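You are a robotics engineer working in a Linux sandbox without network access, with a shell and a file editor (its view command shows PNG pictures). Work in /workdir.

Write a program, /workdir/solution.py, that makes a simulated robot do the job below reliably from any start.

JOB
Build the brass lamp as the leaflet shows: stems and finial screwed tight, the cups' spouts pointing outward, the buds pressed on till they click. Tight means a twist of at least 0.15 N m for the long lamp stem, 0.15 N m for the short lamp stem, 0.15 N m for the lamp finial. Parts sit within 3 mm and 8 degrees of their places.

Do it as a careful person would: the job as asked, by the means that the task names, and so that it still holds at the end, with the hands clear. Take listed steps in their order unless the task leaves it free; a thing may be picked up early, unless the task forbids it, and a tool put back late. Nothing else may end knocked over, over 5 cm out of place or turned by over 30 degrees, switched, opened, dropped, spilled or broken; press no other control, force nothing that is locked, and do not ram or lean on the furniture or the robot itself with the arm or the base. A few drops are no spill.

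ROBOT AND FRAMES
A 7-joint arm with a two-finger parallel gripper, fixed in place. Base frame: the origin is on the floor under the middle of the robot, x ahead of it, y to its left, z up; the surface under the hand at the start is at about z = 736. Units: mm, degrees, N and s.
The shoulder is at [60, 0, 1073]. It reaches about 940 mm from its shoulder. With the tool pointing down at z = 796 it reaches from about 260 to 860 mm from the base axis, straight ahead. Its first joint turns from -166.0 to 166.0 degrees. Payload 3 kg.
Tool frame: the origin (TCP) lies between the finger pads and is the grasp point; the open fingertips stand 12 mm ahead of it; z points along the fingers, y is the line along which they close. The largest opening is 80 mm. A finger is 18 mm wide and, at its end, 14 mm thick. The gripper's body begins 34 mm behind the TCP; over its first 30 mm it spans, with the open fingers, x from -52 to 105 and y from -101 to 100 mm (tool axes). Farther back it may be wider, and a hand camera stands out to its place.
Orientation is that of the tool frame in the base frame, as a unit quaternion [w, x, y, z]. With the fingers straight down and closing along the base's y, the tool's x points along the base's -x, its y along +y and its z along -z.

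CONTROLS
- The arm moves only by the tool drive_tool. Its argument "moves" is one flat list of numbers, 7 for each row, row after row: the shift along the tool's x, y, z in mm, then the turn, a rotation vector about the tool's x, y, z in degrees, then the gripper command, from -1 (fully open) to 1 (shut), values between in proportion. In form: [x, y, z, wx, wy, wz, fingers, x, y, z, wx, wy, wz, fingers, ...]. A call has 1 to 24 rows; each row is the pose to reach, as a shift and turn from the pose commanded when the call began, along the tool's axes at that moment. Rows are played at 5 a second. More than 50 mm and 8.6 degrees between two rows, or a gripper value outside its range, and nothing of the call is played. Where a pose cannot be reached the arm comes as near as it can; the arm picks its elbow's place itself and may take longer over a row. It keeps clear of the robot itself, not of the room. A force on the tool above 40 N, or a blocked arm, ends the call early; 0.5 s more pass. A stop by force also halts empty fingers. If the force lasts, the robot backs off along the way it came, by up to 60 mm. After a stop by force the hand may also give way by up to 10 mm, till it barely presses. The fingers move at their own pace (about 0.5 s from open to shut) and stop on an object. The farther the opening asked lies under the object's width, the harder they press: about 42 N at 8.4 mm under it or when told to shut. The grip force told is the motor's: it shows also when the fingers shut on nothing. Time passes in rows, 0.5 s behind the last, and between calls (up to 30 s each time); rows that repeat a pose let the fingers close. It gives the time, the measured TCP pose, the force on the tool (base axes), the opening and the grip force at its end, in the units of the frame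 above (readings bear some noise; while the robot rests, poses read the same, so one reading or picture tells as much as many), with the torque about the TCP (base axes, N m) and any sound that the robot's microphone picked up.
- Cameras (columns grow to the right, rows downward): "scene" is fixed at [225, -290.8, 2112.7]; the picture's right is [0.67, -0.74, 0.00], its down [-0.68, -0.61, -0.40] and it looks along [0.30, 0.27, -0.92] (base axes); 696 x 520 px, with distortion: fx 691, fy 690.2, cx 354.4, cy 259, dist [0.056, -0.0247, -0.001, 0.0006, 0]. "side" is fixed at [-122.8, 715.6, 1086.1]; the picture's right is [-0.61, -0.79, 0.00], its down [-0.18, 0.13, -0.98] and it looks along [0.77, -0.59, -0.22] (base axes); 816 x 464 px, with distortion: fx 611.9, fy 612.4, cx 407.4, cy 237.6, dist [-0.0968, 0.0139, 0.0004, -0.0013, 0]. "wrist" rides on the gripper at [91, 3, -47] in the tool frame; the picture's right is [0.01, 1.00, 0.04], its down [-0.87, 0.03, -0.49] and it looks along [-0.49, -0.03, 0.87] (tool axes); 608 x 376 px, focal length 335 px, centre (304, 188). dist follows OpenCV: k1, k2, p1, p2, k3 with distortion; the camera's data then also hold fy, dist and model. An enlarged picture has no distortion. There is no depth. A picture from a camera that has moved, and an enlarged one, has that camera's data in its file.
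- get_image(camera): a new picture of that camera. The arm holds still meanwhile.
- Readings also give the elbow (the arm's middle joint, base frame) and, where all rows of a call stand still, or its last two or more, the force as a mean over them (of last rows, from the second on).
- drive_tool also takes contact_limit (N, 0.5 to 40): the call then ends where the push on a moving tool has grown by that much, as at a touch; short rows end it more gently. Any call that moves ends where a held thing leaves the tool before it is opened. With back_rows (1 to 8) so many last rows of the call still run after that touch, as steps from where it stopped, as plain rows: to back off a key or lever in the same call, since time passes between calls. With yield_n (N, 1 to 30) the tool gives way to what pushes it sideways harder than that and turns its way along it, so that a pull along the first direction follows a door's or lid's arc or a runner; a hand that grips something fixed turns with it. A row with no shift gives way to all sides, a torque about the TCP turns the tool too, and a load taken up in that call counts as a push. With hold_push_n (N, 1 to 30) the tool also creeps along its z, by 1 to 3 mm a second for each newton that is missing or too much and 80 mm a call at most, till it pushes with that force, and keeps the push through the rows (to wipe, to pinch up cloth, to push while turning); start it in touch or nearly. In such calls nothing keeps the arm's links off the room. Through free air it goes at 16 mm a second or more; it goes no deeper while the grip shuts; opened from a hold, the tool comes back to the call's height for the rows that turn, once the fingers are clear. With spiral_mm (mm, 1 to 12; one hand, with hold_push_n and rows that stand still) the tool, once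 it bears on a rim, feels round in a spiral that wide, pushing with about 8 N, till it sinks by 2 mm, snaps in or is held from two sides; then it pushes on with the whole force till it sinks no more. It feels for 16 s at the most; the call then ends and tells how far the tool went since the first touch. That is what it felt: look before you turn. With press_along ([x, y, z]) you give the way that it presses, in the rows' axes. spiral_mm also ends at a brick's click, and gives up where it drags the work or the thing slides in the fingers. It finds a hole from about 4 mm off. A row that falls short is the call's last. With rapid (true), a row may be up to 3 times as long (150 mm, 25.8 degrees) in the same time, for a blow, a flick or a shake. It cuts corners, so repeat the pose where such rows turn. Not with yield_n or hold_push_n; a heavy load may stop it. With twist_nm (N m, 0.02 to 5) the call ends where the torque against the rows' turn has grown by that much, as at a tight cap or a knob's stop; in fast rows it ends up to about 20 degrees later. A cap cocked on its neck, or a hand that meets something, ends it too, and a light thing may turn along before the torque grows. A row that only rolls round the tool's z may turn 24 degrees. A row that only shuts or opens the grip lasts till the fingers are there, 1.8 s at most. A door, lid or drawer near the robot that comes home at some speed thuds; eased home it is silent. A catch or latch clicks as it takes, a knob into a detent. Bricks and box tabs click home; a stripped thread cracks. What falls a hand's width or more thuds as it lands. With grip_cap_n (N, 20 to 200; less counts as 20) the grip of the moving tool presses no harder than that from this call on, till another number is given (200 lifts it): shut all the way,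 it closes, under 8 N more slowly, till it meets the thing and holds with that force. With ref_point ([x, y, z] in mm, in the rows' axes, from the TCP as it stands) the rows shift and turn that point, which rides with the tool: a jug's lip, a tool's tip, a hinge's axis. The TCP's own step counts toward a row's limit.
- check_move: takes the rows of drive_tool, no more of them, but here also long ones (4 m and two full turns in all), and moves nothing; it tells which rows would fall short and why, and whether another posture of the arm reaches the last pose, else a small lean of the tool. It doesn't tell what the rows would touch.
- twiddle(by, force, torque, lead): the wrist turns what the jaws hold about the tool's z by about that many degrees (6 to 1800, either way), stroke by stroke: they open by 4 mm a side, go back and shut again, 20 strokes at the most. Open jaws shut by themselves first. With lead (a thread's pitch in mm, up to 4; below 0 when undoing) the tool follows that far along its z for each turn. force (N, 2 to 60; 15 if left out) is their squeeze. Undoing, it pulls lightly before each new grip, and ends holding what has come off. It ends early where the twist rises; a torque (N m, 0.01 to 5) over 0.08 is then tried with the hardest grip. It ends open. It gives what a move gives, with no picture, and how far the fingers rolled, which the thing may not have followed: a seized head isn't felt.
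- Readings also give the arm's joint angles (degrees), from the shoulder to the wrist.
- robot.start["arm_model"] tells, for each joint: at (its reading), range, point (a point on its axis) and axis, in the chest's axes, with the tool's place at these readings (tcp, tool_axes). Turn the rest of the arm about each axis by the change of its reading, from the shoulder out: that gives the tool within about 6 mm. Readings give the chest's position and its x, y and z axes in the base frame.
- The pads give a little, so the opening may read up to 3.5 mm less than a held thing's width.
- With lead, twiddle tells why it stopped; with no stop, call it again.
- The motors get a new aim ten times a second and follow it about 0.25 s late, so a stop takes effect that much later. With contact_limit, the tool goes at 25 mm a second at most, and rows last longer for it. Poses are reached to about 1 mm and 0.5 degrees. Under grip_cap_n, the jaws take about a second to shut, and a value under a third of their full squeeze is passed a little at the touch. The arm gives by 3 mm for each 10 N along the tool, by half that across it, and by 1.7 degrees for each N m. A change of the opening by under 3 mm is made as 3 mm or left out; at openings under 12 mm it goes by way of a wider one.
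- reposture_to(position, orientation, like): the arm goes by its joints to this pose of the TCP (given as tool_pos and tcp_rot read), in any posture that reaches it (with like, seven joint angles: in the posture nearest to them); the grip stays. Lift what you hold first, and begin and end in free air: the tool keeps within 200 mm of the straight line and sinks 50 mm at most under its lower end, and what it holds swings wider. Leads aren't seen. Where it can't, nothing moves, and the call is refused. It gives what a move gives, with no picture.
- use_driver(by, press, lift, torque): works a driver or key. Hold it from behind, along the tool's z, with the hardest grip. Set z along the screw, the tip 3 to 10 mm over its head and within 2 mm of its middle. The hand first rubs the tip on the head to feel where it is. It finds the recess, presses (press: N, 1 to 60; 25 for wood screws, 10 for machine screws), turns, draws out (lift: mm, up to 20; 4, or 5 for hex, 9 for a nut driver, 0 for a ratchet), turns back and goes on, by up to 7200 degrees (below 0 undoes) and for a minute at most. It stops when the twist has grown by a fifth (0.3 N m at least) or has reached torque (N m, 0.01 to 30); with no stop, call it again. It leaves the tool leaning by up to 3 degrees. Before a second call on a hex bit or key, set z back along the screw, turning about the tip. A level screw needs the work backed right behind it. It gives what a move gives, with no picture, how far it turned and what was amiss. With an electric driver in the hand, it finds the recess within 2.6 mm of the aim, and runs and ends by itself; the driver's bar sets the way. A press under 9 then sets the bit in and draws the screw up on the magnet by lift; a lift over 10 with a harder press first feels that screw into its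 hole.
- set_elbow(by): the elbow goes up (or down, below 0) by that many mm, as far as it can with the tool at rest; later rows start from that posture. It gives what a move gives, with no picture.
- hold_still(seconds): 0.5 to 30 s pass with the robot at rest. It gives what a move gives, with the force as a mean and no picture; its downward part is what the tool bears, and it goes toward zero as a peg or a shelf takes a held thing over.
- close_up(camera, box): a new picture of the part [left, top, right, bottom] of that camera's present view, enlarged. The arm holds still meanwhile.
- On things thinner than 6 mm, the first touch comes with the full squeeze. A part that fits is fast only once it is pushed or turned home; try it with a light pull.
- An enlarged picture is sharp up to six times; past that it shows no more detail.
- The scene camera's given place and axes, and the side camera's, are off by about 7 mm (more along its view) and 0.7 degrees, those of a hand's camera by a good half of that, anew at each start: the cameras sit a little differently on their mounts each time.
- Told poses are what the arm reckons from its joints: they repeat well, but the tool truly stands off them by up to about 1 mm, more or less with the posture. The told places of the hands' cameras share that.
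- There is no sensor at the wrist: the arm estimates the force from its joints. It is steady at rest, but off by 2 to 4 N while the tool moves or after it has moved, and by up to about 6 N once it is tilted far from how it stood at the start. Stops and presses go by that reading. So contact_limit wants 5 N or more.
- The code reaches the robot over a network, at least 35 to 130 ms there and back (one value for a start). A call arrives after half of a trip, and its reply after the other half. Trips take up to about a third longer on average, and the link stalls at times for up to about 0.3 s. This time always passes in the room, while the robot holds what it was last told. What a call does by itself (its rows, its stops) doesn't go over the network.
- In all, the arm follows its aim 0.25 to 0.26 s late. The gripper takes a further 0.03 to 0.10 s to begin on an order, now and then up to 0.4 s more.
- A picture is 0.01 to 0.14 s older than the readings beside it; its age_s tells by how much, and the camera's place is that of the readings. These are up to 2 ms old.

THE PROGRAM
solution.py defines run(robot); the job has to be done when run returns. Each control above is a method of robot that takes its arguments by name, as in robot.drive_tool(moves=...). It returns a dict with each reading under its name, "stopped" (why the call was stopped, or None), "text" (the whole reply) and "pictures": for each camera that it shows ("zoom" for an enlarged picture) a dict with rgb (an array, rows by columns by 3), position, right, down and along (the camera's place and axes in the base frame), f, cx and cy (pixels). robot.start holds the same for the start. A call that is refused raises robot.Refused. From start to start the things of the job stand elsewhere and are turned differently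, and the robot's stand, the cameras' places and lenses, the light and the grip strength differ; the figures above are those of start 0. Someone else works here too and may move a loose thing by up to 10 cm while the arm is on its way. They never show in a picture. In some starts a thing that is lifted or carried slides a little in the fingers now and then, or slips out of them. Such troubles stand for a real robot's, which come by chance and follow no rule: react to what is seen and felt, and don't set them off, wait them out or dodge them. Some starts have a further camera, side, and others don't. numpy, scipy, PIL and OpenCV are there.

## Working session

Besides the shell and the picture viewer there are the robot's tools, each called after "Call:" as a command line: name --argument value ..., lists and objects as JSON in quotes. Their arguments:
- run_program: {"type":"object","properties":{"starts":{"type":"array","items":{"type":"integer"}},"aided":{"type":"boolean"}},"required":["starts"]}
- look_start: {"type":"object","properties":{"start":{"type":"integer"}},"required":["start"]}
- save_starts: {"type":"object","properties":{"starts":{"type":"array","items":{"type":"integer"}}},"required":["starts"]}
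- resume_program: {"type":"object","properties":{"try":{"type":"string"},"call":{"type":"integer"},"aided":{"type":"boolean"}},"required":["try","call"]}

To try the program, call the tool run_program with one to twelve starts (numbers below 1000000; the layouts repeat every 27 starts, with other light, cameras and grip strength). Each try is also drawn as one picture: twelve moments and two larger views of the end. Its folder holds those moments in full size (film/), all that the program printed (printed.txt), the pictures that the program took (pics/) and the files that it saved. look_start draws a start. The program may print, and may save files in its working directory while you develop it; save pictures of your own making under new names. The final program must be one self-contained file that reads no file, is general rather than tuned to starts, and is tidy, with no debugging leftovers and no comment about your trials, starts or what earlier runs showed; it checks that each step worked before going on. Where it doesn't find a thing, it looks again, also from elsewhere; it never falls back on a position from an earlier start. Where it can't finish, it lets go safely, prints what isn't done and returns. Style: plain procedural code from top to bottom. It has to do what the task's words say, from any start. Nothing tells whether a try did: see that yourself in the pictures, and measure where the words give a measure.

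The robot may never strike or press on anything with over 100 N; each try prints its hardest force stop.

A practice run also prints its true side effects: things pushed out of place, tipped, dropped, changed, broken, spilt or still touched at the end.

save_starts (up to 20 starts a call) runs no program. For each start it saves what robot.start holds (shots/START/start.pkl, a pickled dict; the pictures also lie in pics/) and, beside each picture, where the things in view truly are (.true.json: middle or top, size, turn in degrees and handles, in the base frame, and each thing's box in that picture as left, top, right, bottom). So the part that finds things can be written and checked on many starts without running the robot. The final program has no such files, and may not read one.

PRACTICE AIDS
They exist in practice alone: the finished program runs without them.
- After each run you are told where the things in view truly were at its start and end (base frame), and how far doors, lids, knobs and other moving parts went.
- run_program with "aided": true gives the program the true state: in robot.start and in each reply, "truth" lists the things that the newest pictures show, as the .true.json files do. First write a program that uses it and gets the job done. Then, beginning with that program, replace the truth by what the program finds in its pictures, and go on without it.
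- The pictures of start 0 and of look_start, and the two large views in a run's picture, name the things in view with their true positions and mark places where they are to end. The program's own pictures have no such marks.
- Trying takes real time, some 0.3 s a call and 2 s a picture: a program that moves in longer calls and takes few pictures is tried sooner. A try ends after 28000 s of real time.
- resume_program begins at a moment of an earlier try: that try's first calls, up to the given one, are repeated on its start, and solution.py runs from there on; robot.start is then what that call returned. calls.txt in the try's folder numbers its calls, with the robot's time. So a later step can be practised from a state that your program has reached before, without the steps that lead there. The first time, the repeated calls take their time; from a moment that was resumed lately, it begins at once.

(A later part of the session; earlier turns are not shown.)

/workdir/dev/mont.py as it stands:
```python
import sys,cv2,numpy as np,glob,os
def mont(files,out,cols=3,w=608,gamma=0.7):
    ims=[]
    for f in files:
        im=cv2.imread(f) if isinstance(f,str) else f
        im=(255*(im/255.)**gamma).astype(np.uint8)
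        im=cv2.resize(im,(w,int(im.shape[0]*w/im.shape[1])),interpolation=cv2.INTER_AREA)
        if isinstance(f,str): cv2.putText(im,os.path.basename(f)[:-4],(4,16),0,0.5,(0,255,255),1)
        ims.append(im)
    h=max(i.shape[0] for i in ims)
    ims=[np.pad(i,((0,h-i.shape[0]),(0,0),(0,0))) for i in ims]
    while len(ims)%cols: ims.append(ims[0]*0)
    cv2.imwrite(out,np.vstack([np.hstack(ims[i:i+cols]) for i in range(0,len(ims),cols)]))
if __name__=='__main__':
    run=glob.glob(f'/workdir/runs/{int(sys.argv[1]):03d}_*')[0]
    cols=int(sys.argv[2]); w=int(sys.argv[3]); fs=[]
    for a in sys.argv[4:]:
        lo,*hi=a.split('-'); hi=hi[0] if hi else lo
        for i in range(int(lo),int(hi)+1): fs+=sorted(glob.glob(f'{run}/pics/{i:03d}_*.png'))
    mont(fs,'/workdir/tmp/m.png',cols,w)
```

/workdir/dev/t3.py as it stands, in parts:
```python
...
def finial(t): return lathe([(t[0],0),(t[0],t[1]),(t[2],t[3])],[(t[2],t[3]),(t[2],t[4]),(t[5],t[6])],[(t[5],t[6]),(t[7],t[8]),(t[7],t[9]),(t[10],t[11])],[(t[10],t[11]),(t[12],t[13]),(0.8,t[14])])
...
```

View /workdir/tmp/m.png

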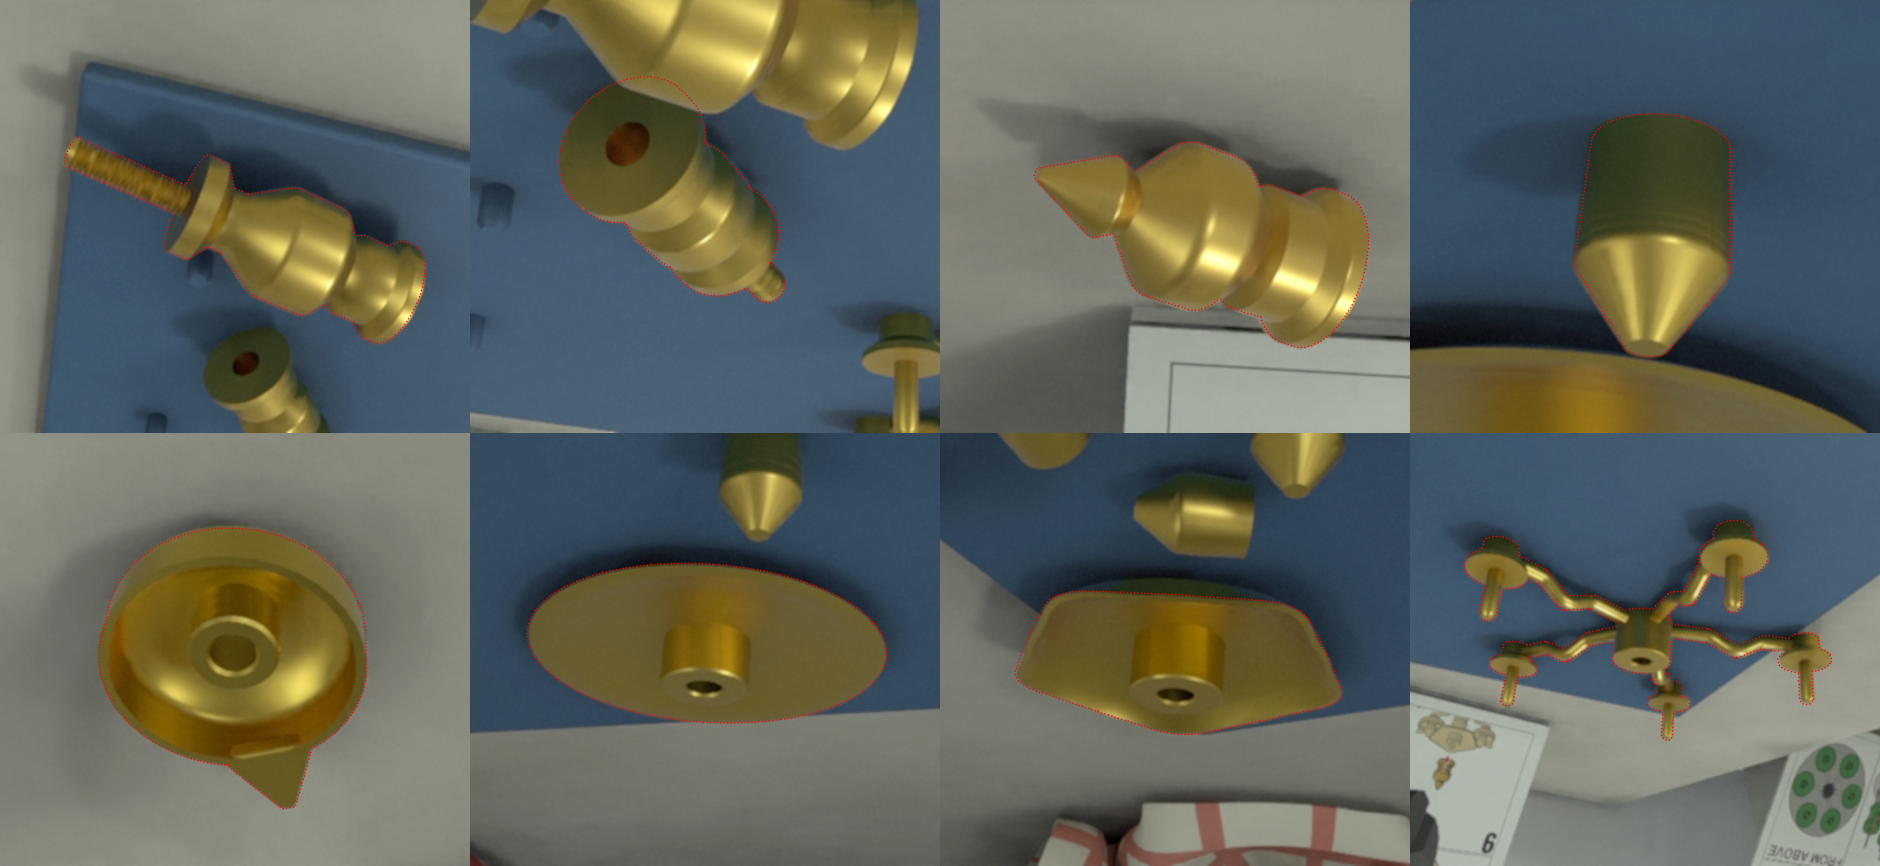

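```bash
cd /workdir
mkdir -p src && cat > src/a_head.py <<'EOF'
"""Builds the brass lamp of the leaflet with one arm and its hand camera.

Lengths are in mm. A pose is a position and a rotation matrix in the base frame.
A part's own frame has its origin in the middle of its underside and z along its axis.
"""
import cv2
import numpy as np
from scipy.ndimage import distance_transform_edt
from scipy.spatial.transform import Rotation

UP = np.array([0.0, 0.0, 1.0])
MAT_HEIGHT = 8.0
PIN_CIRCLE = 72.0

# What is known of the robot and the table at present.
S = {}


# ---------------------------------------------------------------- geometry

def unit(v):
    return v / np.linalg.norm(v, axis=-1, keepdims=True)


def turn(axes, degrees):
    return Rotation.from_euler(axes, degrees, degrees=True).as_matrix()


def heading(v):
    return np.degrees(np.arctan2(v[..., 1], v[..., 0]))


def toward(degrees):
    return turn("z", degrees)[:, 0]


def wrap(degrees, period=360.0):
    return (degrees + period / 2) % period - period / 2


def angle_between(A, B):
    return np.degrees(Rotation.from_matrix(np.swapaxes(A, -1, -2) @ B).magnitude())


def tilt_of(R):
    return np.degrees(np.arccos(np.clip(R[2, 2], -1, 1)))


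def hand_down(yaw, lean=0.0):
    """Fingers down and the camera side toward yaw; a positive lean raises the camera side."""
    return turn("ZXY", [yaw, 180, lean])


def ring(radius, z, count=40, x=0.0):
    a = np.arange(count) * 2 * np.pi / count
    return np.column_stack([x + radius * np.cos(a), radius * np.sin(a), np.full(count, float(z))])


def lathe(*runs, count=40, x=0.0):
    """Convex pieces of a turned shape, each from a run of (radius, height) pairs."""
    return [np.vstack([ring(r, z, count, x) for r, z in run]) for run in runs]


def five_fold(pieces):
    return [piece @ turn("z", 72 * k).T for k in range(5) for piece in pieces]


def make_shapes():
    """The outer shape of each kind of part, as convex pieces."""
    socket = lathe([(13.9, 0), (13.9, 2.8), (10.9, 6)], [(10.9, 6), (10.9, 14.2), (8, 16.7)])
    a = np.radians(np.arange(-36, 37, 4))
    r = 37.8 + 2.9 * np.cos(5 * a) + 0.9 * np.cos(10 * a) - 0.2 * np.cos(15 * a)
    lip = np.vstack([np.column_stack([r * np.cos(a), r * np.sin(a), np.full(len(a), 8.7)]), ring(11, 0, 10)])
    spout = np.array([[x, side * y, z] for x, y in ((17, 8.1), (30.8, 1.1)) for side in (1, -1) for z in (11.2, 14)])
    arm = lathe([(6.6, 0), (6.6, 9.4)], [(11.4, 9.4), (11.4, 10.8)], [(2.9, 10.8), (2.9, 28.8), (1.6, 30.3)],
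                count=24, x=PIN_CIRCLE)
    bends = [ring(2.9, x, 8)[:, ::-1] + z * UP for x, z in ((11, 3.6), (28.7, 3.6), (41.2, 9.8), (53, 3.6), (66, 3.6))]
    arm += [np.vstack(pair) for pair in zip(bends, bends[1:])]
    return {
        "foot": lathe([(66.8, 2.5), (67.4, 5.7), (61, 7)], [(61, 7), (59, 13.5), (48, 18.5), (23, 26)],
                      [(23, 26), (16, 33)], [(16, 33.5), (18.5, 36.5), (8, 40)], [(3.7, 40), (3.7, 65), (2.7, 66)],
                      count=72),
        "dish": lathe([(11, 0), (44.45, 6)], [(11, 0), (11, 15)], count=64),
        "long stem": socket + lathe([(8.5, 17), (14.8, 22.3), (14.8, 35.8), (8, 47)], [(8, 47), (8, 51)],
                                    [(8, 51), (12.85, 55), (12.85, 60.2)], [(3.75, 60), (3.75, 90.1), (2.75, 91.1)]),
        "branch": lathe([(12.1, 0.3), (12.1, 20)]) + five_fold(arm),
        "short stem": socket + lathe([(7.8, 16.8), (11.8, 22.3), (11.8, 32.2), (7.8, 36.8)],
                                     [(7.8, 36.8), (11.95, 41.7), (11.95, 45.2)], [(3.8, 45), (3.8, 71), (2.8, 72)]),
        "cup": lathe([(12, 0), (19.93, 6.8), (19.93, 14.4)]) + [spout],
        "bud": lathe([(6.75, 0), (7.4, 12.8), (2, 21.1)]),
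        "bowl": five_fold([lip]) + lathe([(11, 0), (11, 16)]),
        "finial": socket + lathe([(7.9, 16.1), (13.3, 22.1), (13.3, 30.7), (5, 39.2)],
                                 [(5, 39.2), (6.9, 43.1), (0.8, 55.4)]),
    }


SHAPES = make_shapes()
EOF
cat > src/b_arm.py <<'EOF'


# ---------------------------------------------------------------- the arm's model

def learn_arm(start):
    model = start["arm_model"]
    arm = {key: np.array(model[key], float) for key in ("at", "range", "point", "axis", "tcp")}
    arm["axis"] = unit(arm["axis"])
    arm["tool"] = Rotation.from_matrix(np.array(model["tool_axes"]).T).as_matrix()
    arm["chest"] = np.array(start["chest position"], float)
    S["arm"] = arm
    S["shoulder"] = arm["chest"] + arm["point"][0]


def forward(q):
    """Tool poses, joint places and joint axes for rows of joint angles."""
    arm = S["arm"]
    R = np.tile(np.eye(3), (len(q), 1, 1))
    t = np.tile(arm["chest"], (len(q), 1))
    places, axes = [], []
    for j in range(7):
        places.append(R @ arm["point"][j] + t)
        axes.append(R @ arm["axis"][j])
        R = R @ Rotation.from_rotvec(np.outer(q[:, j] - arm["at"][j], arm["axis"][j]), degrees=True).as_matrix()
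        t = places[-1] - R @ arm["point"][j]
    return R @ arm["tcp"] + t, R @ arm["tool"], np.stack(places, 1), np.stack(axes, 1)


def inverse(P, R):
    """Elbow-up joint angles for tool poses, and whether each is reached with the joints off their stops."""
    P, R = np.reshape(P, (-1, 3)), np.reshape(R, (-1, 3, 3))
    low, high = S["arm"]["range"][:, 0] + 8, S["arm"]["range"][:, 1] - 8
    low[2:5], high[2], high[4] = (-35, 33, -100), 35, 100
    q = np.tile([0.0, 30, 0, 100, 0, 45, 0], (len(P), 1))
    q[:, 0] = heading(P - 207 * R[:, :, 2] - S["shoulder"])
    yaw = np.degrees(np.arctan2(R[:, 1, 0] + R[:, 0, 1], R[:, 0, 0] - R[:, 1, 1]))
    middle = (low[6] + high[6]) / 2
    q[:, 6] = middle + wrap(q[:, 0] - yaw + 180 - middle)
    for _ in range(40):
        q = np.clip(q, low, high)
        p, r, places, axes = forward(q)
        error = np.hstack([(P - p) / 300, Rotation.from_matrix(R @ r.transpose(0, 2, 1)).as_rotvec()])
        if np.abs(error).max() < 2e-4:
            break
        Jt = np.concatenate([np.cross(axes, p[:, None] - places) / 300, axes], 2)
        step = (Jt @ np.linalg.solve(Jt.transpose(0, 2, 1) @ Jt + 2e-3 * np.eye(6), error[..., None]))[..., 0]
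        q = q + np.degrees(step) / np.maximum(1, np.abs(step).max(1, keepdims=True) / 0.3)
    return np.clip(q, low, high), np.linalg.norm(error, axis=1) < 2e-3


# ---------------------------------------------------------------- moving

def note(reply):
    """Keeps the readings of a reply."""
    w, x, y, z = reply["tcp_rot"]
    S["p"] = np.array(reply["tool_pos"], float)
    S["R"] = Rotation.from_quat([x, y, z, w]).as_matrix()
    S["q"] = np.array(reply["joint angles"], float)
    S["opening"] = reply["opening"]
    S["force"] = np.array(reply.get("mean force", reply["ft_force"]), float)
    return reply


def play(poses, rest=0, **options):
    """Drives through the poses and stands still for `rest` more rows."""
    poses = list(poses) + [poses[-1]] * rest
    p0, R0 = S["p"], S["R"]
    fingers = np.clip(1 - S["jaws"] / 40, -1, 1)
    for first in range(0, len(poses), 24):
        rows = []
        for p, R in poses[first:first + 24]:
            rows += [*(R0.T @ (p - p0)), *Rotation.from_matrix(R0.T @ R).as_rotvec(degrees=True), fingers]
        reply = note(S["robot"].drive_tool(moves=[float(v) for v in rows], **options))
        if reply["stopped"]:
            break
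        p0, R0 = p, R
    return reply


def line(p, R=None, step=40.0, rest=0, **options):
    """Moves the tool straight to a pose, by at most `step` a row."""
    p0, R0 = S["p"], S["R"]
    spin = Rotation.from_matrix(R0.T @ (R0 if R is None else R)).as_rotvec()
    count = max(1, int(np.ceil(max(np.linalg.norm(p - p0) / step, np.degrees(np.linalg.norm(spin)) / 7.5))))
    shares = np.arange(1, count + 1) / count
    return play([(p0 + s * (p - p0), R0 @ Rotation.from_rotvec(s * spin).as_matrix()) for s in shares], rest, **options)


def settle(p, R):
    """Takes out the small error that a move leaves."""
    for _ in range(3):
        if np.linalg.norm(p - S["p"]) < 0.25 and angle_between(R, S["R"]) < 0.3:
            break
        line(p, R)


def set_jaws(opening, **options):
    S["jaws"] = opening
    return play([(S["p"], S["R"])], rest=1, **options)


def swing(p, R):
    """Goes to a pose the way the joints would, so that the wrist turns the right way round."""
    goal = inverse(p, R)[0][0]
    s = np.linspace(0, 1, 600)[:, None]
    P, Q = forward(S["q"] + s * (goal - S["q"]))[:2]
    P += (1 - s) * (S["p"] - P[0]) + s * (p - P[-1])
    P[:, 2] = np.maximum(P[:, 2], min(p[2], S["p"][2]))
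    Q = Q @ Rotation.from_rotvec(s * Rotation.from_matrix(Q[-1].T @ R).as_rotvec()).as_matrix()
    rows = np.cumsum(np.maximum(np.linalg.norm(np.diff(P, axis=0), axis=1) / 44, angle_between(Q[:-1], Q[1:]) / 7.3))
    picks = np.searchsorted(rows, np.linspace(0, rows[-1], int(rows[-1]) + 2)[1:-1])
    return play([(P[i], Q[i]) for i in picks] + [(p, R)])
EOF
cat > src/c_see.py <<'EOF'


# ---------------------------------------------------------------- seeing

def yellowness(rgb):
    """High on brass, about zero on the table and negative on the mats, in light and shade alike."""
    soft = cv2.GaussianBlur(np.asarray(rgb, np.float32), (0, 0), 0.7)
    return np.log((soft[..., 1] + 4) / (soft[..., 2] + 4))


def disc(radius):
    return cv2.getStructuringElement(cv2.MORPH_ELLIPSE, (2 * radius + 1, 2 * radius + 1))


def make_view(picture):
    """A picture of the hand camera with its place and a `level` that is positive on brass."""
    tone = yellowness(picture["rgb"])
    near = cv2.dilate((tone > 0.42).astype(np.uint8), disc(7))
    far = (1 - near).astype(np.float32)
    ground = cv2.blur(tone * far, (5, 5)) / np.maximum(cv2.blur(far, (5, 5)), 1e-3)
    ground = ground[tuple(distance_transform_edt(near, return_distances=False, return_indices=True))]
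    axes = np.column_stack([picture["right"], picture["down"], picture["along"]])
    view = {"rgb": np.asarray(picture["rgb"], np.uint8), "tone": tone,
            "level": tone - np.where(near, ground + 0.25 * (0.85 - ground), 0.42).astype(np.float32),
            "told": (np.array(picture["position"], float), Rotation.from_matrix(axes).as_matrix()),
            "f": picture["f"], "centre": np.array([picture["cx"], picture["cy"]]) - 0.5,
            "tool": (S["p"], S["R"])}
    place_view(view)
    view["hidden"] = cv2.dilate(silhouette(view, finger_shapes(S["opening"]), S["p"], S["R"]), disc(3))
    return view


def place_view(view):
    """Applies the camera's calibration to the place that was told for a view."""
    position, axes = view["told"]
    view["eye"] = position + axes @ S["fix"][:3]
    view["axes"] = axes @ Rotation.from_rotvec(S["fix"][3:]).as_matrix()


def box(xs, ys, zs):
    return np.array([[x, y, z] for x in xs for y in ys for z in zs], float)


def finger_shapes(opening):
    h = opening / 2
    one = [box((-9.5, 9.5), (h - 0.5, h + 15), (-7, 12.5)),
           np.vstack([box((-10, 10), (h + 7, h + 15), (-5,)), box((-11, 11), (h + 12, h + 26), (-20, -34))])]
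    return one + [piece * [1, -1, 1] for piece in one]


def project(view, points):
    d = (points - view["eye"]) @ view["axes"]
    return d[..., :2] / np.maximum(d[..., 2:], 1.0) * view["f"] + view["centre"]


def onto_plane(view, pixels, z):
    """Where the rays through some pixels meet the level plane at height z."""
    flat = (np.asarray(pixels, float) - view["centre"]) / view["f"]
    rays = np.concatenate([flat, np.ones_like(flat[..., :1])], -1) @ view["axes"].T
    return view["eye"] + rays * (z - view["eye"][2]) / np.minimum(rays[..., 2:], -0.05)


def fill_hull(mask, pixels):
    order = cv2.convexHull(pixels.astype(np.float32), returnPoints=False)[:, 0]
    cv2.fillConvexPoly(mask, np.round(np.clip(pixels[order], -3e4, 3e4) * 16).astype(np.int32), 1, shift=4)
    return order


def silhouette(view, pieces, p, R):
    mask = np.zeros(view["level"].shape, np.uint8)
    for piece in pieces:
        fill_hull(mask, project(view, piece @ R.T + p))
    return mask


def outline(view, pieces, p, R):
    """Points of a shape that lie on its visible outline, their pixels and their outward normals."""
    mask = np.zeros(view["level"].shape, np.uint8)
    spacing = np.clip(1.2 * view["f"] / np.linalg.norm(p - view["eye"]), 1.5, 5)
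    points, normals = [], []
    for piece in pieces:
        world = piece @ R.T + p
        pixels = project(view, world)
        order = fill_hull(mask, pixels)
        order = np.append(order, order[0])
        sides = np.diff(pixels[order], axis=0)
        lengths = np.linalg.norm(sides, axis=1) + 1e-9
        ends = np.cumsum(lengths)
        along = np.arange(spacing / 2, min(ends[-1], 8000), spacing)
        k = np.searchsorted(ends, along)
        back = ((ends[k] - along) / lengths[k])[:, None]
        points.append(world[order[k]] * back + world[order[k + 1]] * (1 - back))
        normals.append(sides[k, ::-1] * [1, -1] / lengths[k, None])
    points, normals = np.vstack(points), np.vstack(normals)
    pixels = project(view, points)
    u, v = np.round(pixels + 2 * normals).astype(int).T
    keep = (u > 3) & (u < mask.shape[1] - 4) & (v > 3) & (v < mask.shape[0] - 4)
    keep[keep] = (mask | view["hidden"])[v[keep], u[keep]] == 0
    return points[keep], pixels[keep], normals[keep]


def outline_errors(view, pieces, p, R, reach):
    """How far (mm) the nearest edge of brass lies outside each outline point; infinite where there is none.

    Also gives how each outline point moves with the shape's pose and with the camera's calibration.
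    """
    points, pixels, normals = outline(view, pieces, p, R)
    if not len(points):
        return np.zeros(0), np.zeros((0, 12))
    d = (points - view["eye"]) @ view["axes"]
    scale = np.maximum(d[:, 2], 20) / view["f"]
    span = np.ceil(reach / scale.mean()) + 1
    steps = np.arange(-span, span + 1)
    probes = (pixels[:, None] + steps[:, None] * normals[:, None]).astype(np.float32)
    level = cv2.remap(view["level"], probes[..., 0], probes[..., 1], cv2.INTER_LINEAR, borderMode=cv2.BORDER_REPLICATE)
    edge = (level[:, :-1] > 0) & (level[:, 1:] <= 0)
    at = np.where(edge, steps[:-1] - 0.5 + level[:, :-1] / np.where(edge, level[:, :-1] - level[:, 1:], 1), np.inf)
    errors = at[np.arange(len(at)), np.abs(at).argmin(1)] * scale
    in_camera = np.column_stack([normals, -(normals * d[:, :2]).sum(1) / np.maximum(d[:, 2], 20)])
    in_base = in_camera @ view["axes"].T
    return errors, np.hstack([in_base, np.cross(points - p, in_base), -in_camera, -np.cross(d, in_camera)])


def fit(pieces, p, R, views, hold, reaches=(6, 4, 3, 2, 1.5, 1.5), calibrate=False):
    """Moves a shape until its outline lies on the brass's edges in all the views.

    `hold` is a 6 x 6 stiffness that ties the shift and the turn to the pose given.
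    With `calibrate` the camera's place on the hand is fitted as well.
    """
    p0, R0 = p, R
    size = 12 if calibrate else 6
    stiffness = np.diag([0] * 6 + [1e-3] * 3 + [100.0] * 3)[:size, :size]
    stiffness[:6, :6] = hold
    for reach in reaches:
        errors, slopes = map(np.concatenate, zip(*[outline_errors(v, pieces, p, R, reach) for v in views]))
        found = np.isfinite(errors)
        if found.sum() < 12:
            break
        errors, slopes = errors[found], slopes[found, :size]
        weighted = slopes.T / (1 + (4 * errors / reach) ** 2) * len(views) / len(errors)
        pull = np.concatenate([p0 - p, Rotation.from_matrix(R0 @ R.T).as_rotvec(), -S["fix"]])[:size]
        change = np.linalg.solve(weighted @ slopes + stiffness, weighted @ errors + stiffness @ pull)
        p, R = p + change[:3], Rotation.from_rotvec(change[3:6]).as_matrix() @ R
        if calibrate:
            S["fix"] = S["fix"] + change[6:]
            for view in views:
                place_view(view)
    return p, R


def agreement(pieces, p, R, views, within):
    """The share of a shape's outline that has an edge of brass this near."""
    errors = np.concatenate([outline_errors(view, pieces, p, R, within)[0] for view in views])
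    return (np.abs(errors) < within).sum() / max(len(errors), 20)


FREE = np.diag([1e-5] * 3 + [0.05] * 3)
UPRIGHT = np.diag([1e-5] * 3 + [1e7, 1e7, 0.05])


def camera_at(p, R):
    """A view without a picture: what the hand camera would take in with the tool at this pose."""
    position, axes = S["mount"]
    view = {"told": (p + R @ position, R @ axes), "f": S["lens"][0], "centre": S["lens"][1]}
    place_view(view)
    return view


def learn_camera(picture):
    axes = np.column_stack([picture["right"], picture["down"], picture["along"]])
    S["mount"] = (S["R"].T @ (picture["position"] - S["p"]), S["R"].T @ Rotation.from_matrix(axes).as_matrix())
    S["lens"] = (picture["f"], np.array([picture["cx"], picture["cy"]]))
    S["frame"] = np.array(np.shape(picture["rgb"])[1::-1], float)
    S["fix"] = np.zeros(6)


def look(points=None, margin=8.0):
    """Takes a picture with the hand camera, enlarged round the given points."""
    if points is not None:
        camera = camera_at(S["p"], S["R"])
        pixels = project(camera, points)
        pad = margin * camera["f"] / np.linalg.norm(points.mean(0) - camera["eye"])
        low, high = np.clip([pixels.min(0) - pad, pixels.max(0) + pad], 0, S["frame"])
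        half = S["frame"] / 2 * max(((high - low) / S["frame"]).max(), 0.2)
        if half[0] < 0.48 * S["frame"][0]:
            middle = np.clip((low + high) / 2, half, S["frame"] - half)
            corners = [int(round(v)) for v in (*(middle - half), *(middle + half))]
            return make_view(S["robot"].close_up(camera="wrist", box=corners)["pictures"]["zoom"])
    return make_view(S["robot"].get_image(camera="wrist")["pictures"]["wrist"])


def aim(target, R, distance):
    """The tool position from which the camera, turned so, looks straight at a point."""
    position, axes = S["mount"]
    return target - R @ (position + distance * axes[:, 2])


def points_of(kind, p, R):
    return np.vstack(SHAPES[kind]) @ R.T + p
EOF
cat > dev/devlib.py <<'EOF'


# ======== development only
import pickle, time, traceback
_LOG = open("log.txt", "w", buffering=1)
np.set_printoptions(precision=2, suppress=True, linewidth=200)
def log(*a):
    print(*a, file=_LOG)
class _Spy:
    def __init__(s, robot): s._r = robot; s.start = robot.start; s.Refused = robot.Refused; s.n = globals().get("CALL0", 0); s.truth = robot.start.get("truth")
    def __getattr__(s, name):
        def call(**kw):
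            a = {k: v for k, v in kw.items() if k != "moves"}
            if "moves" in kw: a["n"] = len(kw["moves"]) // 7; a["to"] = [round(v, 1) for v in kw["moves"][-7:]]
            try: r = getattr(s._r, name)(**kw)
            except s._r.Refused as e:
                log("   REFUSED", name, a, e); raise
            s.n += 1
            if "truth" in r: s.truth = r["truth"]
            skip = ("text", "pictures", "chest position", "chest axes", "elbow", "truth", "tcp_rot", "joints allow a turn about the tool's z of", "taken")
            short = {"tool_pos": "p", "ft_force": "F", "mean force": "mF", "wrist_torque": "T", "opening": "op", "grasp_force": "gf", "joint angles": "q", "clock": "t"}
            log(f"  #{s.n} {name}", " ".join(f"{k}={v}" for k, v in a.items()).replace(", ", ","), "->", " ".join(f"{short.get(k, k)}={[int(x) for x in v] if k == 'joint angles' else v}" for k, v in r.items() if k not in skip and v is not None and "of its own" not in k).replace(", ", ","))
            return r
        return call
NAMES = {"lamp foot": "foot", "round drip dish": "dish", "five-armed lamp branch": "branch", "five-lipped oil bowl": "bowl", "spouted oil cup": "cup", "long lamp stem": "long stem", "short lamp stem": "short stem", "lamp finial": "finial", "lamp bud": "bud"}
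def truth(kind, cam=None):
    if cam: S["robot"].get_image(camera=cam)
    t = S["robot"].truth
    t = t["things"] if isinstance(t, dict) else t
    return [(x["centre"], x["yaw"], x["tilt"], x["foot_top_z"], {k: v for k, v in x.items() if k not in ("name", "centre", "size", "yaw", "tilt", "foot_top_z", "box")}) for x in t if NAMES.get(x["name"]) == kind]
def side(P, size=120):
    c = S["sidecam"]; d = np.asarray(P, float) - c["position"]; z = d @ c["along"]
    u = np.array([d @ c["right"], d @ c["down"]]) / z * c["f"] + [c["cx"], c["cy"]]; h = size / 2 / z * c["f"]
    S["robot"].close_up(camera="side", box=np.clip([u[0] - h, u[1] - h, u[0] + h, u[1] + h], 0, [816, 464, 816, 464]).tolist())
def begin(robot):
    S["robot"] = _Spy(robot); note(robot.start)
    if "STATE" in globals():
        S.update(pickle.loads(STATE)); return
    learn_arm(robot.start); learn_camera(robot.start["pictures"]["wrist"]); S["jaws"] = 80
    S["sidecam"] = {k: v for k, v in robot.start["pictures"]["side"].items() if k != "rgb"}
def checkpoint():
    n = S["robot"].n
    pickle.dump({k: v for k, v in S.items() if k != "robot"}, open(f"state_{n}.pkl", "wb")); log("CHECKPOINT", n)
EOF
cat > dev/build.py <<'EOF'
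"""build.py [extra.py ...] [--state runs/X/state_N.pkl]"""
import sys,glob,re
a=sys.argv[1:]; state=None
if '--state' in a: i=a.index('--state'); state=a[i+1]; a=a[:i]+a[i+2:]
t=''.join(open(f).read() for f in sorted(glob.glob('/workdir/src/*.py')))
if a:
    if state: t+=f"\nSTATE={open(state,'rb').read()!r}\nCALL0={re.findall(r'state_(\d+)',state)[0]}\n"
    t+=open('/workdir/dev/devlib.py').read()+''.join(open('/workdir/dev/'+f).read() for f in a)
    t=re.sub(r'^(\s*)#D ',r'\1',t,flags=re.M)
else:
    t=re.sub(r'^\s*#D .*\n','',t,flags=re.M)
compile(t,'solution.py','exec'); open('/workdir/solution.py','w').write(t)
EOF
cat > dev/x0.py <<'EOF'
def goto(p,R,z=None):
    z=max(S["table"]+150 if z is None else z,p[2])
    if S["p"][2]<z-5: line(np.r_[S["p"][:2],z])
    if not inverse(np.r_[p[:2],z],R)[1][0]: log("UNREACHABLE",p)
    swing(np.r_[p[:2],z],R)
    line(p,R)
def az(P): return heading(P-S["shoulder"])
def calib(F):
    V=[]
    for ry,tl,d in [(180,0,380),(90,0,220),(180,29,240),(180,-15,260),(270,29,220),(360,0,220)]:
        R=hand_down(az(F)+ry,tl); p=aim(F,R,d)
        if inverse(p,R)[1][0]:
            goto(p,R); V.append(look(points_of("foot",F,np.eye(3)),15))
    F,_=fit(SHAPES["foot"],F,np.eye(3),V,UPRIGHT,(12,10,8,6,4,3,2,1.5,1.5),True)
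    log("foot",F,S["fix"][:3],np.degrees(S["fix"][3:])); return F
def measure(kind,p,R,Rt,hold,at):
    V=[]
    for i,off in enumerate([(0,60,-110),(0,0,-55)]):
        q=at+Rt@np.array(off,float)
        goto(q,Rt) if i==0 else line(q,Rt,rest=1)
        V.append(look(points_of(kind,p,R)))
    p,R=fit(SHAPES[kind],p,R,V,hold); log(kind,p,R[:,2],heading(R[:,0]),agreement(SHAPES[kind],p,R,V,0.6)); return p,R
EOF
cat > dev/x1.py <<'EOF'
def run(robot):
    begin(robot); S["table"]=736.
    F=calib(np.array([646,102,736.])); S["table"]=F[2]; S["F"]=F
    spot=np.array([450,60,F[2]])
    for yaw,lean in [(270,0),(270,-25),(270,25),(270,45),(270,52)]:
        R=hand_down(yaw,lean); S["jaws"]=20
        goto(spot+22*UP,R,F[2]+70); line(spot+20*UP,R,rest=2)
        line(spot+5*UP,R,step=1,contact_limit=6); note(S["robot"].hold_still(seconds=0.5)); log("touch",lean,S["p"][2]-F[2],S["force"])
        side(S["p"]+20*UP,100)
    checkpoint()
    S["jaws"]=40
    D=np.array([790,-85,744.]); Rt=hand_down(az(D)+180)
    D,_=measure("dish",D,np.eye(3),Rt,UPRIGHT,D+17*UP)
    line(D+30*UP,Rt); line(D+17*UP,Rt,step=5); settle(D+17*UP,Rt); set_jaws(0)
    held=S["R"].T@(D-S["p"]); log("held",held)
    line(D+100*UP,Rt)
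    Rt=hand_down(az(F)+180); goto(F+(66+17+12)*UP,Rt); settle(F+(66+17+12)*UP,Rt); look(); side(F+70*UP)
    line(F+(40+17-3)*UP,Rt,step=3,contact_limit=7); log("dish z",S["p"][2]-17-F[2]); side(F+70*UP)
    set_jaws(40); line(F+150*UP,Rt); log(truth("dish","side"),truth("foot"))
    checkpoint()
    L=np.array([543,286,759.]); best=None
    Rt=hand_down(az(L)+180); goto(aim(L,Rt,250),Rt); v=look(L+box((-50,50),(-50,50),(0,)))
    def cover(y):
        R=turn("ZY",[y,90]); return (v["level"][silhouette(v,SHAPES["long stem"],L-45.5*R[:,2],R)>0]>0).mean()
    y=max(range(0,360,6),key=cover); R=turn("ZY",[y,90]); p=L-45.5*R[:,2]
    Rt=hand_down(y+180,40); S["jaws"]=44
    p,R=measure("long stem",p,R,Rt,FREE,p+32*R[:,2])
    Rt=hand_down(heading(R[:,2])+180,40); g=p+33*R[:,2]+2*UP
    line(g-20*Rt[:,2],Rt); line(g,Rt,step=5); settle(g,Rt); set_jaws(0); side(g)
    hp,hR=S["R"].T@(p-S["p"]),S["R"].T@R; hp[1]=0
    line(g+100*UP,Rt)
    Rt=hand_down(200,-50); log("axis",Rt@hR[:,2]); q=spot-Rt@hp
    log("camera low",(q+Rt@np.array([98,0,-47.]))[2]-F[2],inverse(q,Rt))
    Rt=hand_down(110,-42); q=spot-Rt@hp+2*UP
    log("camera low",(q+Rt@np.array([98,0,-47.]))[2]-F[2],inverse(q,Rt))
    goto(q+10*UP,Rt); look(); line(q-3*UP,Rt,step=2,contact_limit=6); log("set",S["p"]-q); side(q,160)
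    set_jaws(50); side(q,160); line(S["p"]-50*Rt[:,2],Rt); log(truth("long stem","side"))
    S["spot"]=spot
    checkpoint()
EOF
python3 dev/build.py x0.py x1.py
```

```text
(no output)
```

Call:
run_program --starts '[0]' --aided true

```text
start 0: the program ran to its end; ended at 137 s after 109 calls; force stops 0; side effects: none; picture: runs/008_start0/film.png
truly, at the start (base frame, mm): lamp foot middle [646.0, 102.0, 769.0], turned 162.0 degrees; round drip dish middle [790.0, -85.0, 751.0], turned 96.0 degrees; five-armed lamp branch middle [628.0, 423.0, 759.0], turned -18.0 degrees; five-lipped oil bowl middle [803.0, -221.0, 752.0], turned 96.0 degrees; spouted oil cup middle [496.0, -113.0, 743.0], turned 113.0 degrees; spouted oil cup middle [467.0, -192.0, 743.0], turned -87.0 degrees; spouted oil cup middle [538.0, -302.0, 743.0], turned 34.0 degrees; spouted oil cup middle [647.0, -67.0, 751.0], turned -82.0 degrees; spouted oil cup middle [652.0, -237.0, 751.0], turned -28.0 degrees; long lamp stem middle [543.0, 286.0, 759.0], turned -133.0 degrees; short lamp stem middle [599.0, 241.0, 780.0], turned 49.0 degrees; lamp finial middle [775.0, 283.0, 757.0], turned 43.0 degrees; lamp bud middle [672.0, -14.0, 743.0], turned -14.0 degrees; lamp bud middle [717.0, -111.0, 754.0], turned 96.0 degrees; lamp bud middle [862.0, -280.0, 751.0], turned -111.0 degrees; lamp bud middle [735.0, -298.0, 751.0], turned -46.0 degrees
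truly, at the end (base frame, mm): lamp foot middle [646.0, 102.0, 769.0], turned 162.0 degrees; round drip dish middle [645.0, 102.0, 783.0], turned 118.0 degrees; five-armed lamp branch middle [628.0, 423.0, 759.0], turned -18.0 degrees; five-lipped oil bowl middle [803.0, -221.0, 752.0], turned 96.0 degrees; spouted oil cup middle [496.0, -113.0, 743.0], turned 113.0 degrees; spouted oil cup middle [467.0, -192.0, 743.0], turned -87.0 degrees; spouted oil cup middle [538.0, -302.0, 743.0], turned 34.0 degrees; spouted oil cup middle [647.0, -67.0, 751.0], turned -82.0 degrees; spouted oil cup middle [652.0, -237.0, 751.0], turned -28.0 degrees; long lamp stem middle [451.0, 58.0, 781.0], turned 107.0 degrees; short lamp stem middle [599.0, 241.0, 780.0], turned 49.0 degrees; lamp finial middle [775.0, 283.0, 757.0], turned 43.0 degrees; lamp bud middle [672.0, -14.0, 743.0], turned -14.0 degrees; lamp bud middle [717.0, -111.0, 754.0], turned 96.0 degrees; lamp bud middle [862.0, -280.0, 751.0], turned -111.0 degrees; lamp bud middle [735.0, -298.0, 751.0], turned -46.0 degrees
```

```bash
cd /workdir; d=$(ls -d runs/* | tail -1); echo $d; grep -v "^  #" $d/log.txt; grep "contact_limit\|hold_still" $d/log.txt | cut -c1-420
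```

```text
runs/008_start0
foot [645.59 101.45 737.17] [ 0.09 -1.07  6.24] [ 0.3  -0.58 -0.16]
touch 0 11.829250085551621 [-0.31 -1.32  2.65]
touch -25 14.029250085551666 [-3.04 -0.69  1.66]
touch 25 14.429250085551644 [-2.52 -0.74  1.55]
touch 45 14.229250085551598 [-0.45 -1.94  0.66]
touch 52 13.929250085551644 [-1.51 -0.78  1.06]
CHECKPOINT 56
dish [789.85 -86.83 745.26] [-0. -0.  1.] -1.3412584034770534 0.8951965065502183
held [-1.03 -0.55 16.54]
dish z 39.32925008555162
[([645.0, 102.0, 783.0], 118.0, 0, [776.0, 791.0], {})] [([646.0, 102.0, 769.0], 162.0, 0, [736.0, 802.0], {})]
CHECKPOINT 80
long stem [575.64 317.76 761.8 ] [-0.68 -0.73 -0.01] 43.22864607785867 0.8228438228438228
axis [0.01 0.   1.  ]
camera low -12.655200182511862 (array([[-51.68,  54.52,  35.  , 166.  , -10.16, -25.  , -49.17]]), array([False]))
camera low 3.4877868276863637 (array([[ 99.72,  42.25, -35.  , 165.31, -15.49,   7.27, 111.  ]]), array([False]))
UNREACHABLE [450.94  57.41 781.31]
set [-0.04 -0.51 -1.61]
[([451.0, 58.0, 781.0], 107.0, 0, [736.0, 827.0], {})]
CHECKPOINT 109
  #26 drive_tool contact_limit=6 n=16 to=[0.5,0.1,15.2,-0.2,0.1,0.2,0.5] -> stopped=stopped in row 12: the force on the tool changed by as much as was asked; the commanded pose now lies on the row's line,as far along as the tool got t=36.1 p=[450.1,60.2,749.0] F=[-0.2,-1.5,2.6] T=[0.39,-0.16,0.03] op=20.0 gf=0.0 q=[0,22,4,152,-21,4,-65] stopped in row 12=the force on the tool changed by as much as was asked; the comm
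  #27 hold_still seconds=0.5 -> t=37.2 p=[450.1,60.2,749.0] F=[-0.3,-1.4,2.6] mF=[-0.31,-1.32,2.65] T=[0.39,-0.13,0.01] op=20.0 gf=0.2 q=[0,22,4,152,-21,4,-65]
  #33 drive_tool contact_limit=6 n=15 to=[6.5,-0.8,13.3,-0.0,-0.2,-0.1,0.5] -> stopped=stopped in row 9: the force on the tool changed by as much as was asked; the commanded pose now lies on the row's line,as far along as the tool got t=44.3 p=[449.4,59.9,751.2] F=[-3.2,-0.6,1.8] T=[0.17,-0.15,-0.12] op=20.0 gf=0.0 q=[-42,31,43,151,34,7,-127] stopped in row 9=the force on the tool changed by as much as was asked; the
  #34 hold_still seconds=0.5 -> t=45.4 p=[449.4,59.9,751.2] F=[-3.0,-0.8,1.7] mF=[-3.04,-0.69,1.66] T=[0.18,-0.15,-0.11] op=20.0 gf=0.1 q=[-42,31,43,151,34,7,-127]
  #40 drive_tool contact_limit=6 n=16 to=[-6.7,-0.2,13.6,0.4,0.0,-0.2,0.5] -> stopped=stopped in row 10: the force on the tool changed by as much as was asked; the commanded pose now lies on the row's line,as far along as the tool got t=53.4 p=[450.6,59.6,751.6] F=[-2.7,-2.2,-0.5] T=[0.26,-0.22,0.11] op=20.0 gf=0.1 q=[2,23,9,144,-60,32,-22] stopped in row 10=the force on the tool changed by as much as was asked; the 
  #41 hold_still seconds=0.5 -> t=54.5 p=[450.5,59.7,751.6] F=[-2.5,-0.2,2.1] mF=[-2.52,-0.74,1.55] T=[0.14,-0.16,0.02] op=20.0 gf=0.1 q=[2,23,9,144,-60,33,-21]
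  #47 drive_tool contact_limit=6 n=16 to=[-10.8,0.2,10.9,0.1,-0.0,-0.2,0.5] -> stopped=stopped in row 9: the force on the tool changed by as much as was asked; the commanded pose now lies on the row's line,as far along as the tool got t=61.5 p=[450.0,60.0,751.4] F=[-0.5,-1.8,0.9] T=[0.21,-0.13,-0.22] op=20.0 gf=0.0 q=[10,29,10,137,-61,55,-13] stopped in row 9=the force on the tool changed by as much as was asked; the
  #48 hold_still seconds=0.5 -> t=62.6 p=[450.0,59.9,751.4] F=[-0.4,-2.0,0.6] mF=[-0.45,-1.94,0.66] T=[0.22,-0.13,-0.23] op=20.0 gf=0.1 q=[10,29,10,137,-61,55,-13]
  #54 drive_tool contact_limit=6 n=16 to=[-12.0,-0.2,10.0,0.1,-0.0,-0.2,0.5] -> stopped=stopped in row 9: the force on the tool changed by as much as was asked; the commanded pose now lies on the row's line,as far along as the tool got t=69.4 p=[449.5,60.7,751.1] F=[-1.7,-0.6,1.4] T=[0.32,-0.07,-0.07] op=20.0 gf=0.3 q=[13,32,10,134,-61,63,-11] stopped in row 9=the force on the tool changed by as much as was asked; th
  #55 hold_still seconds=0.5 -> t=70.5 p=[449.6,60.5,751.1] F=[-1.5,-0.9,1.0] mF=[-1.51,-0.78,1.06] T=[0.33,-0.09,-0.07] op=20.0 gf=0.0 q=[13,32,10,134,-61,63,-11]
  #76 drive_tool contact_limit=7 n=14 to=[-0.2,0.0,41.0,0.0,-0.2,-0.2,1.0] -> stopped=stopped in row 14: the force on the tool changed by as much as was asked; the commanded pose now lies on the row's line,as far along as the tool got t=93.7 p=[644.9,101.1,793.5] F=[-1.7,-0.2,0.8] T=[0.28,0.01,-0.04] op=20.8 gf=42.3 q=[0,33,9,116,-10,30,6] stopped in row 14=the force on the tool changed by as much as was asked; the c
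  #104 drive_tool contact_limit=6 n=7 to=[8.0,0.0,10.7,-0.0,-0.4,-0.3,1.0] -> stopped=stopped in row 7: the force on the tool changed by as much as was asked; the commanded pose now lies on the row's line,as far along as the tool got t=134.4 p=[450.9,56.9,769.7] F=[0.2,-1.8,0.4] T=[0.36,-0.23,-0.16] op=29.4 gf=41.3 q=[99,58,-55,150,34,16,85] stopped in row 7=the force on the tool changed by as much as was asked; the 
```

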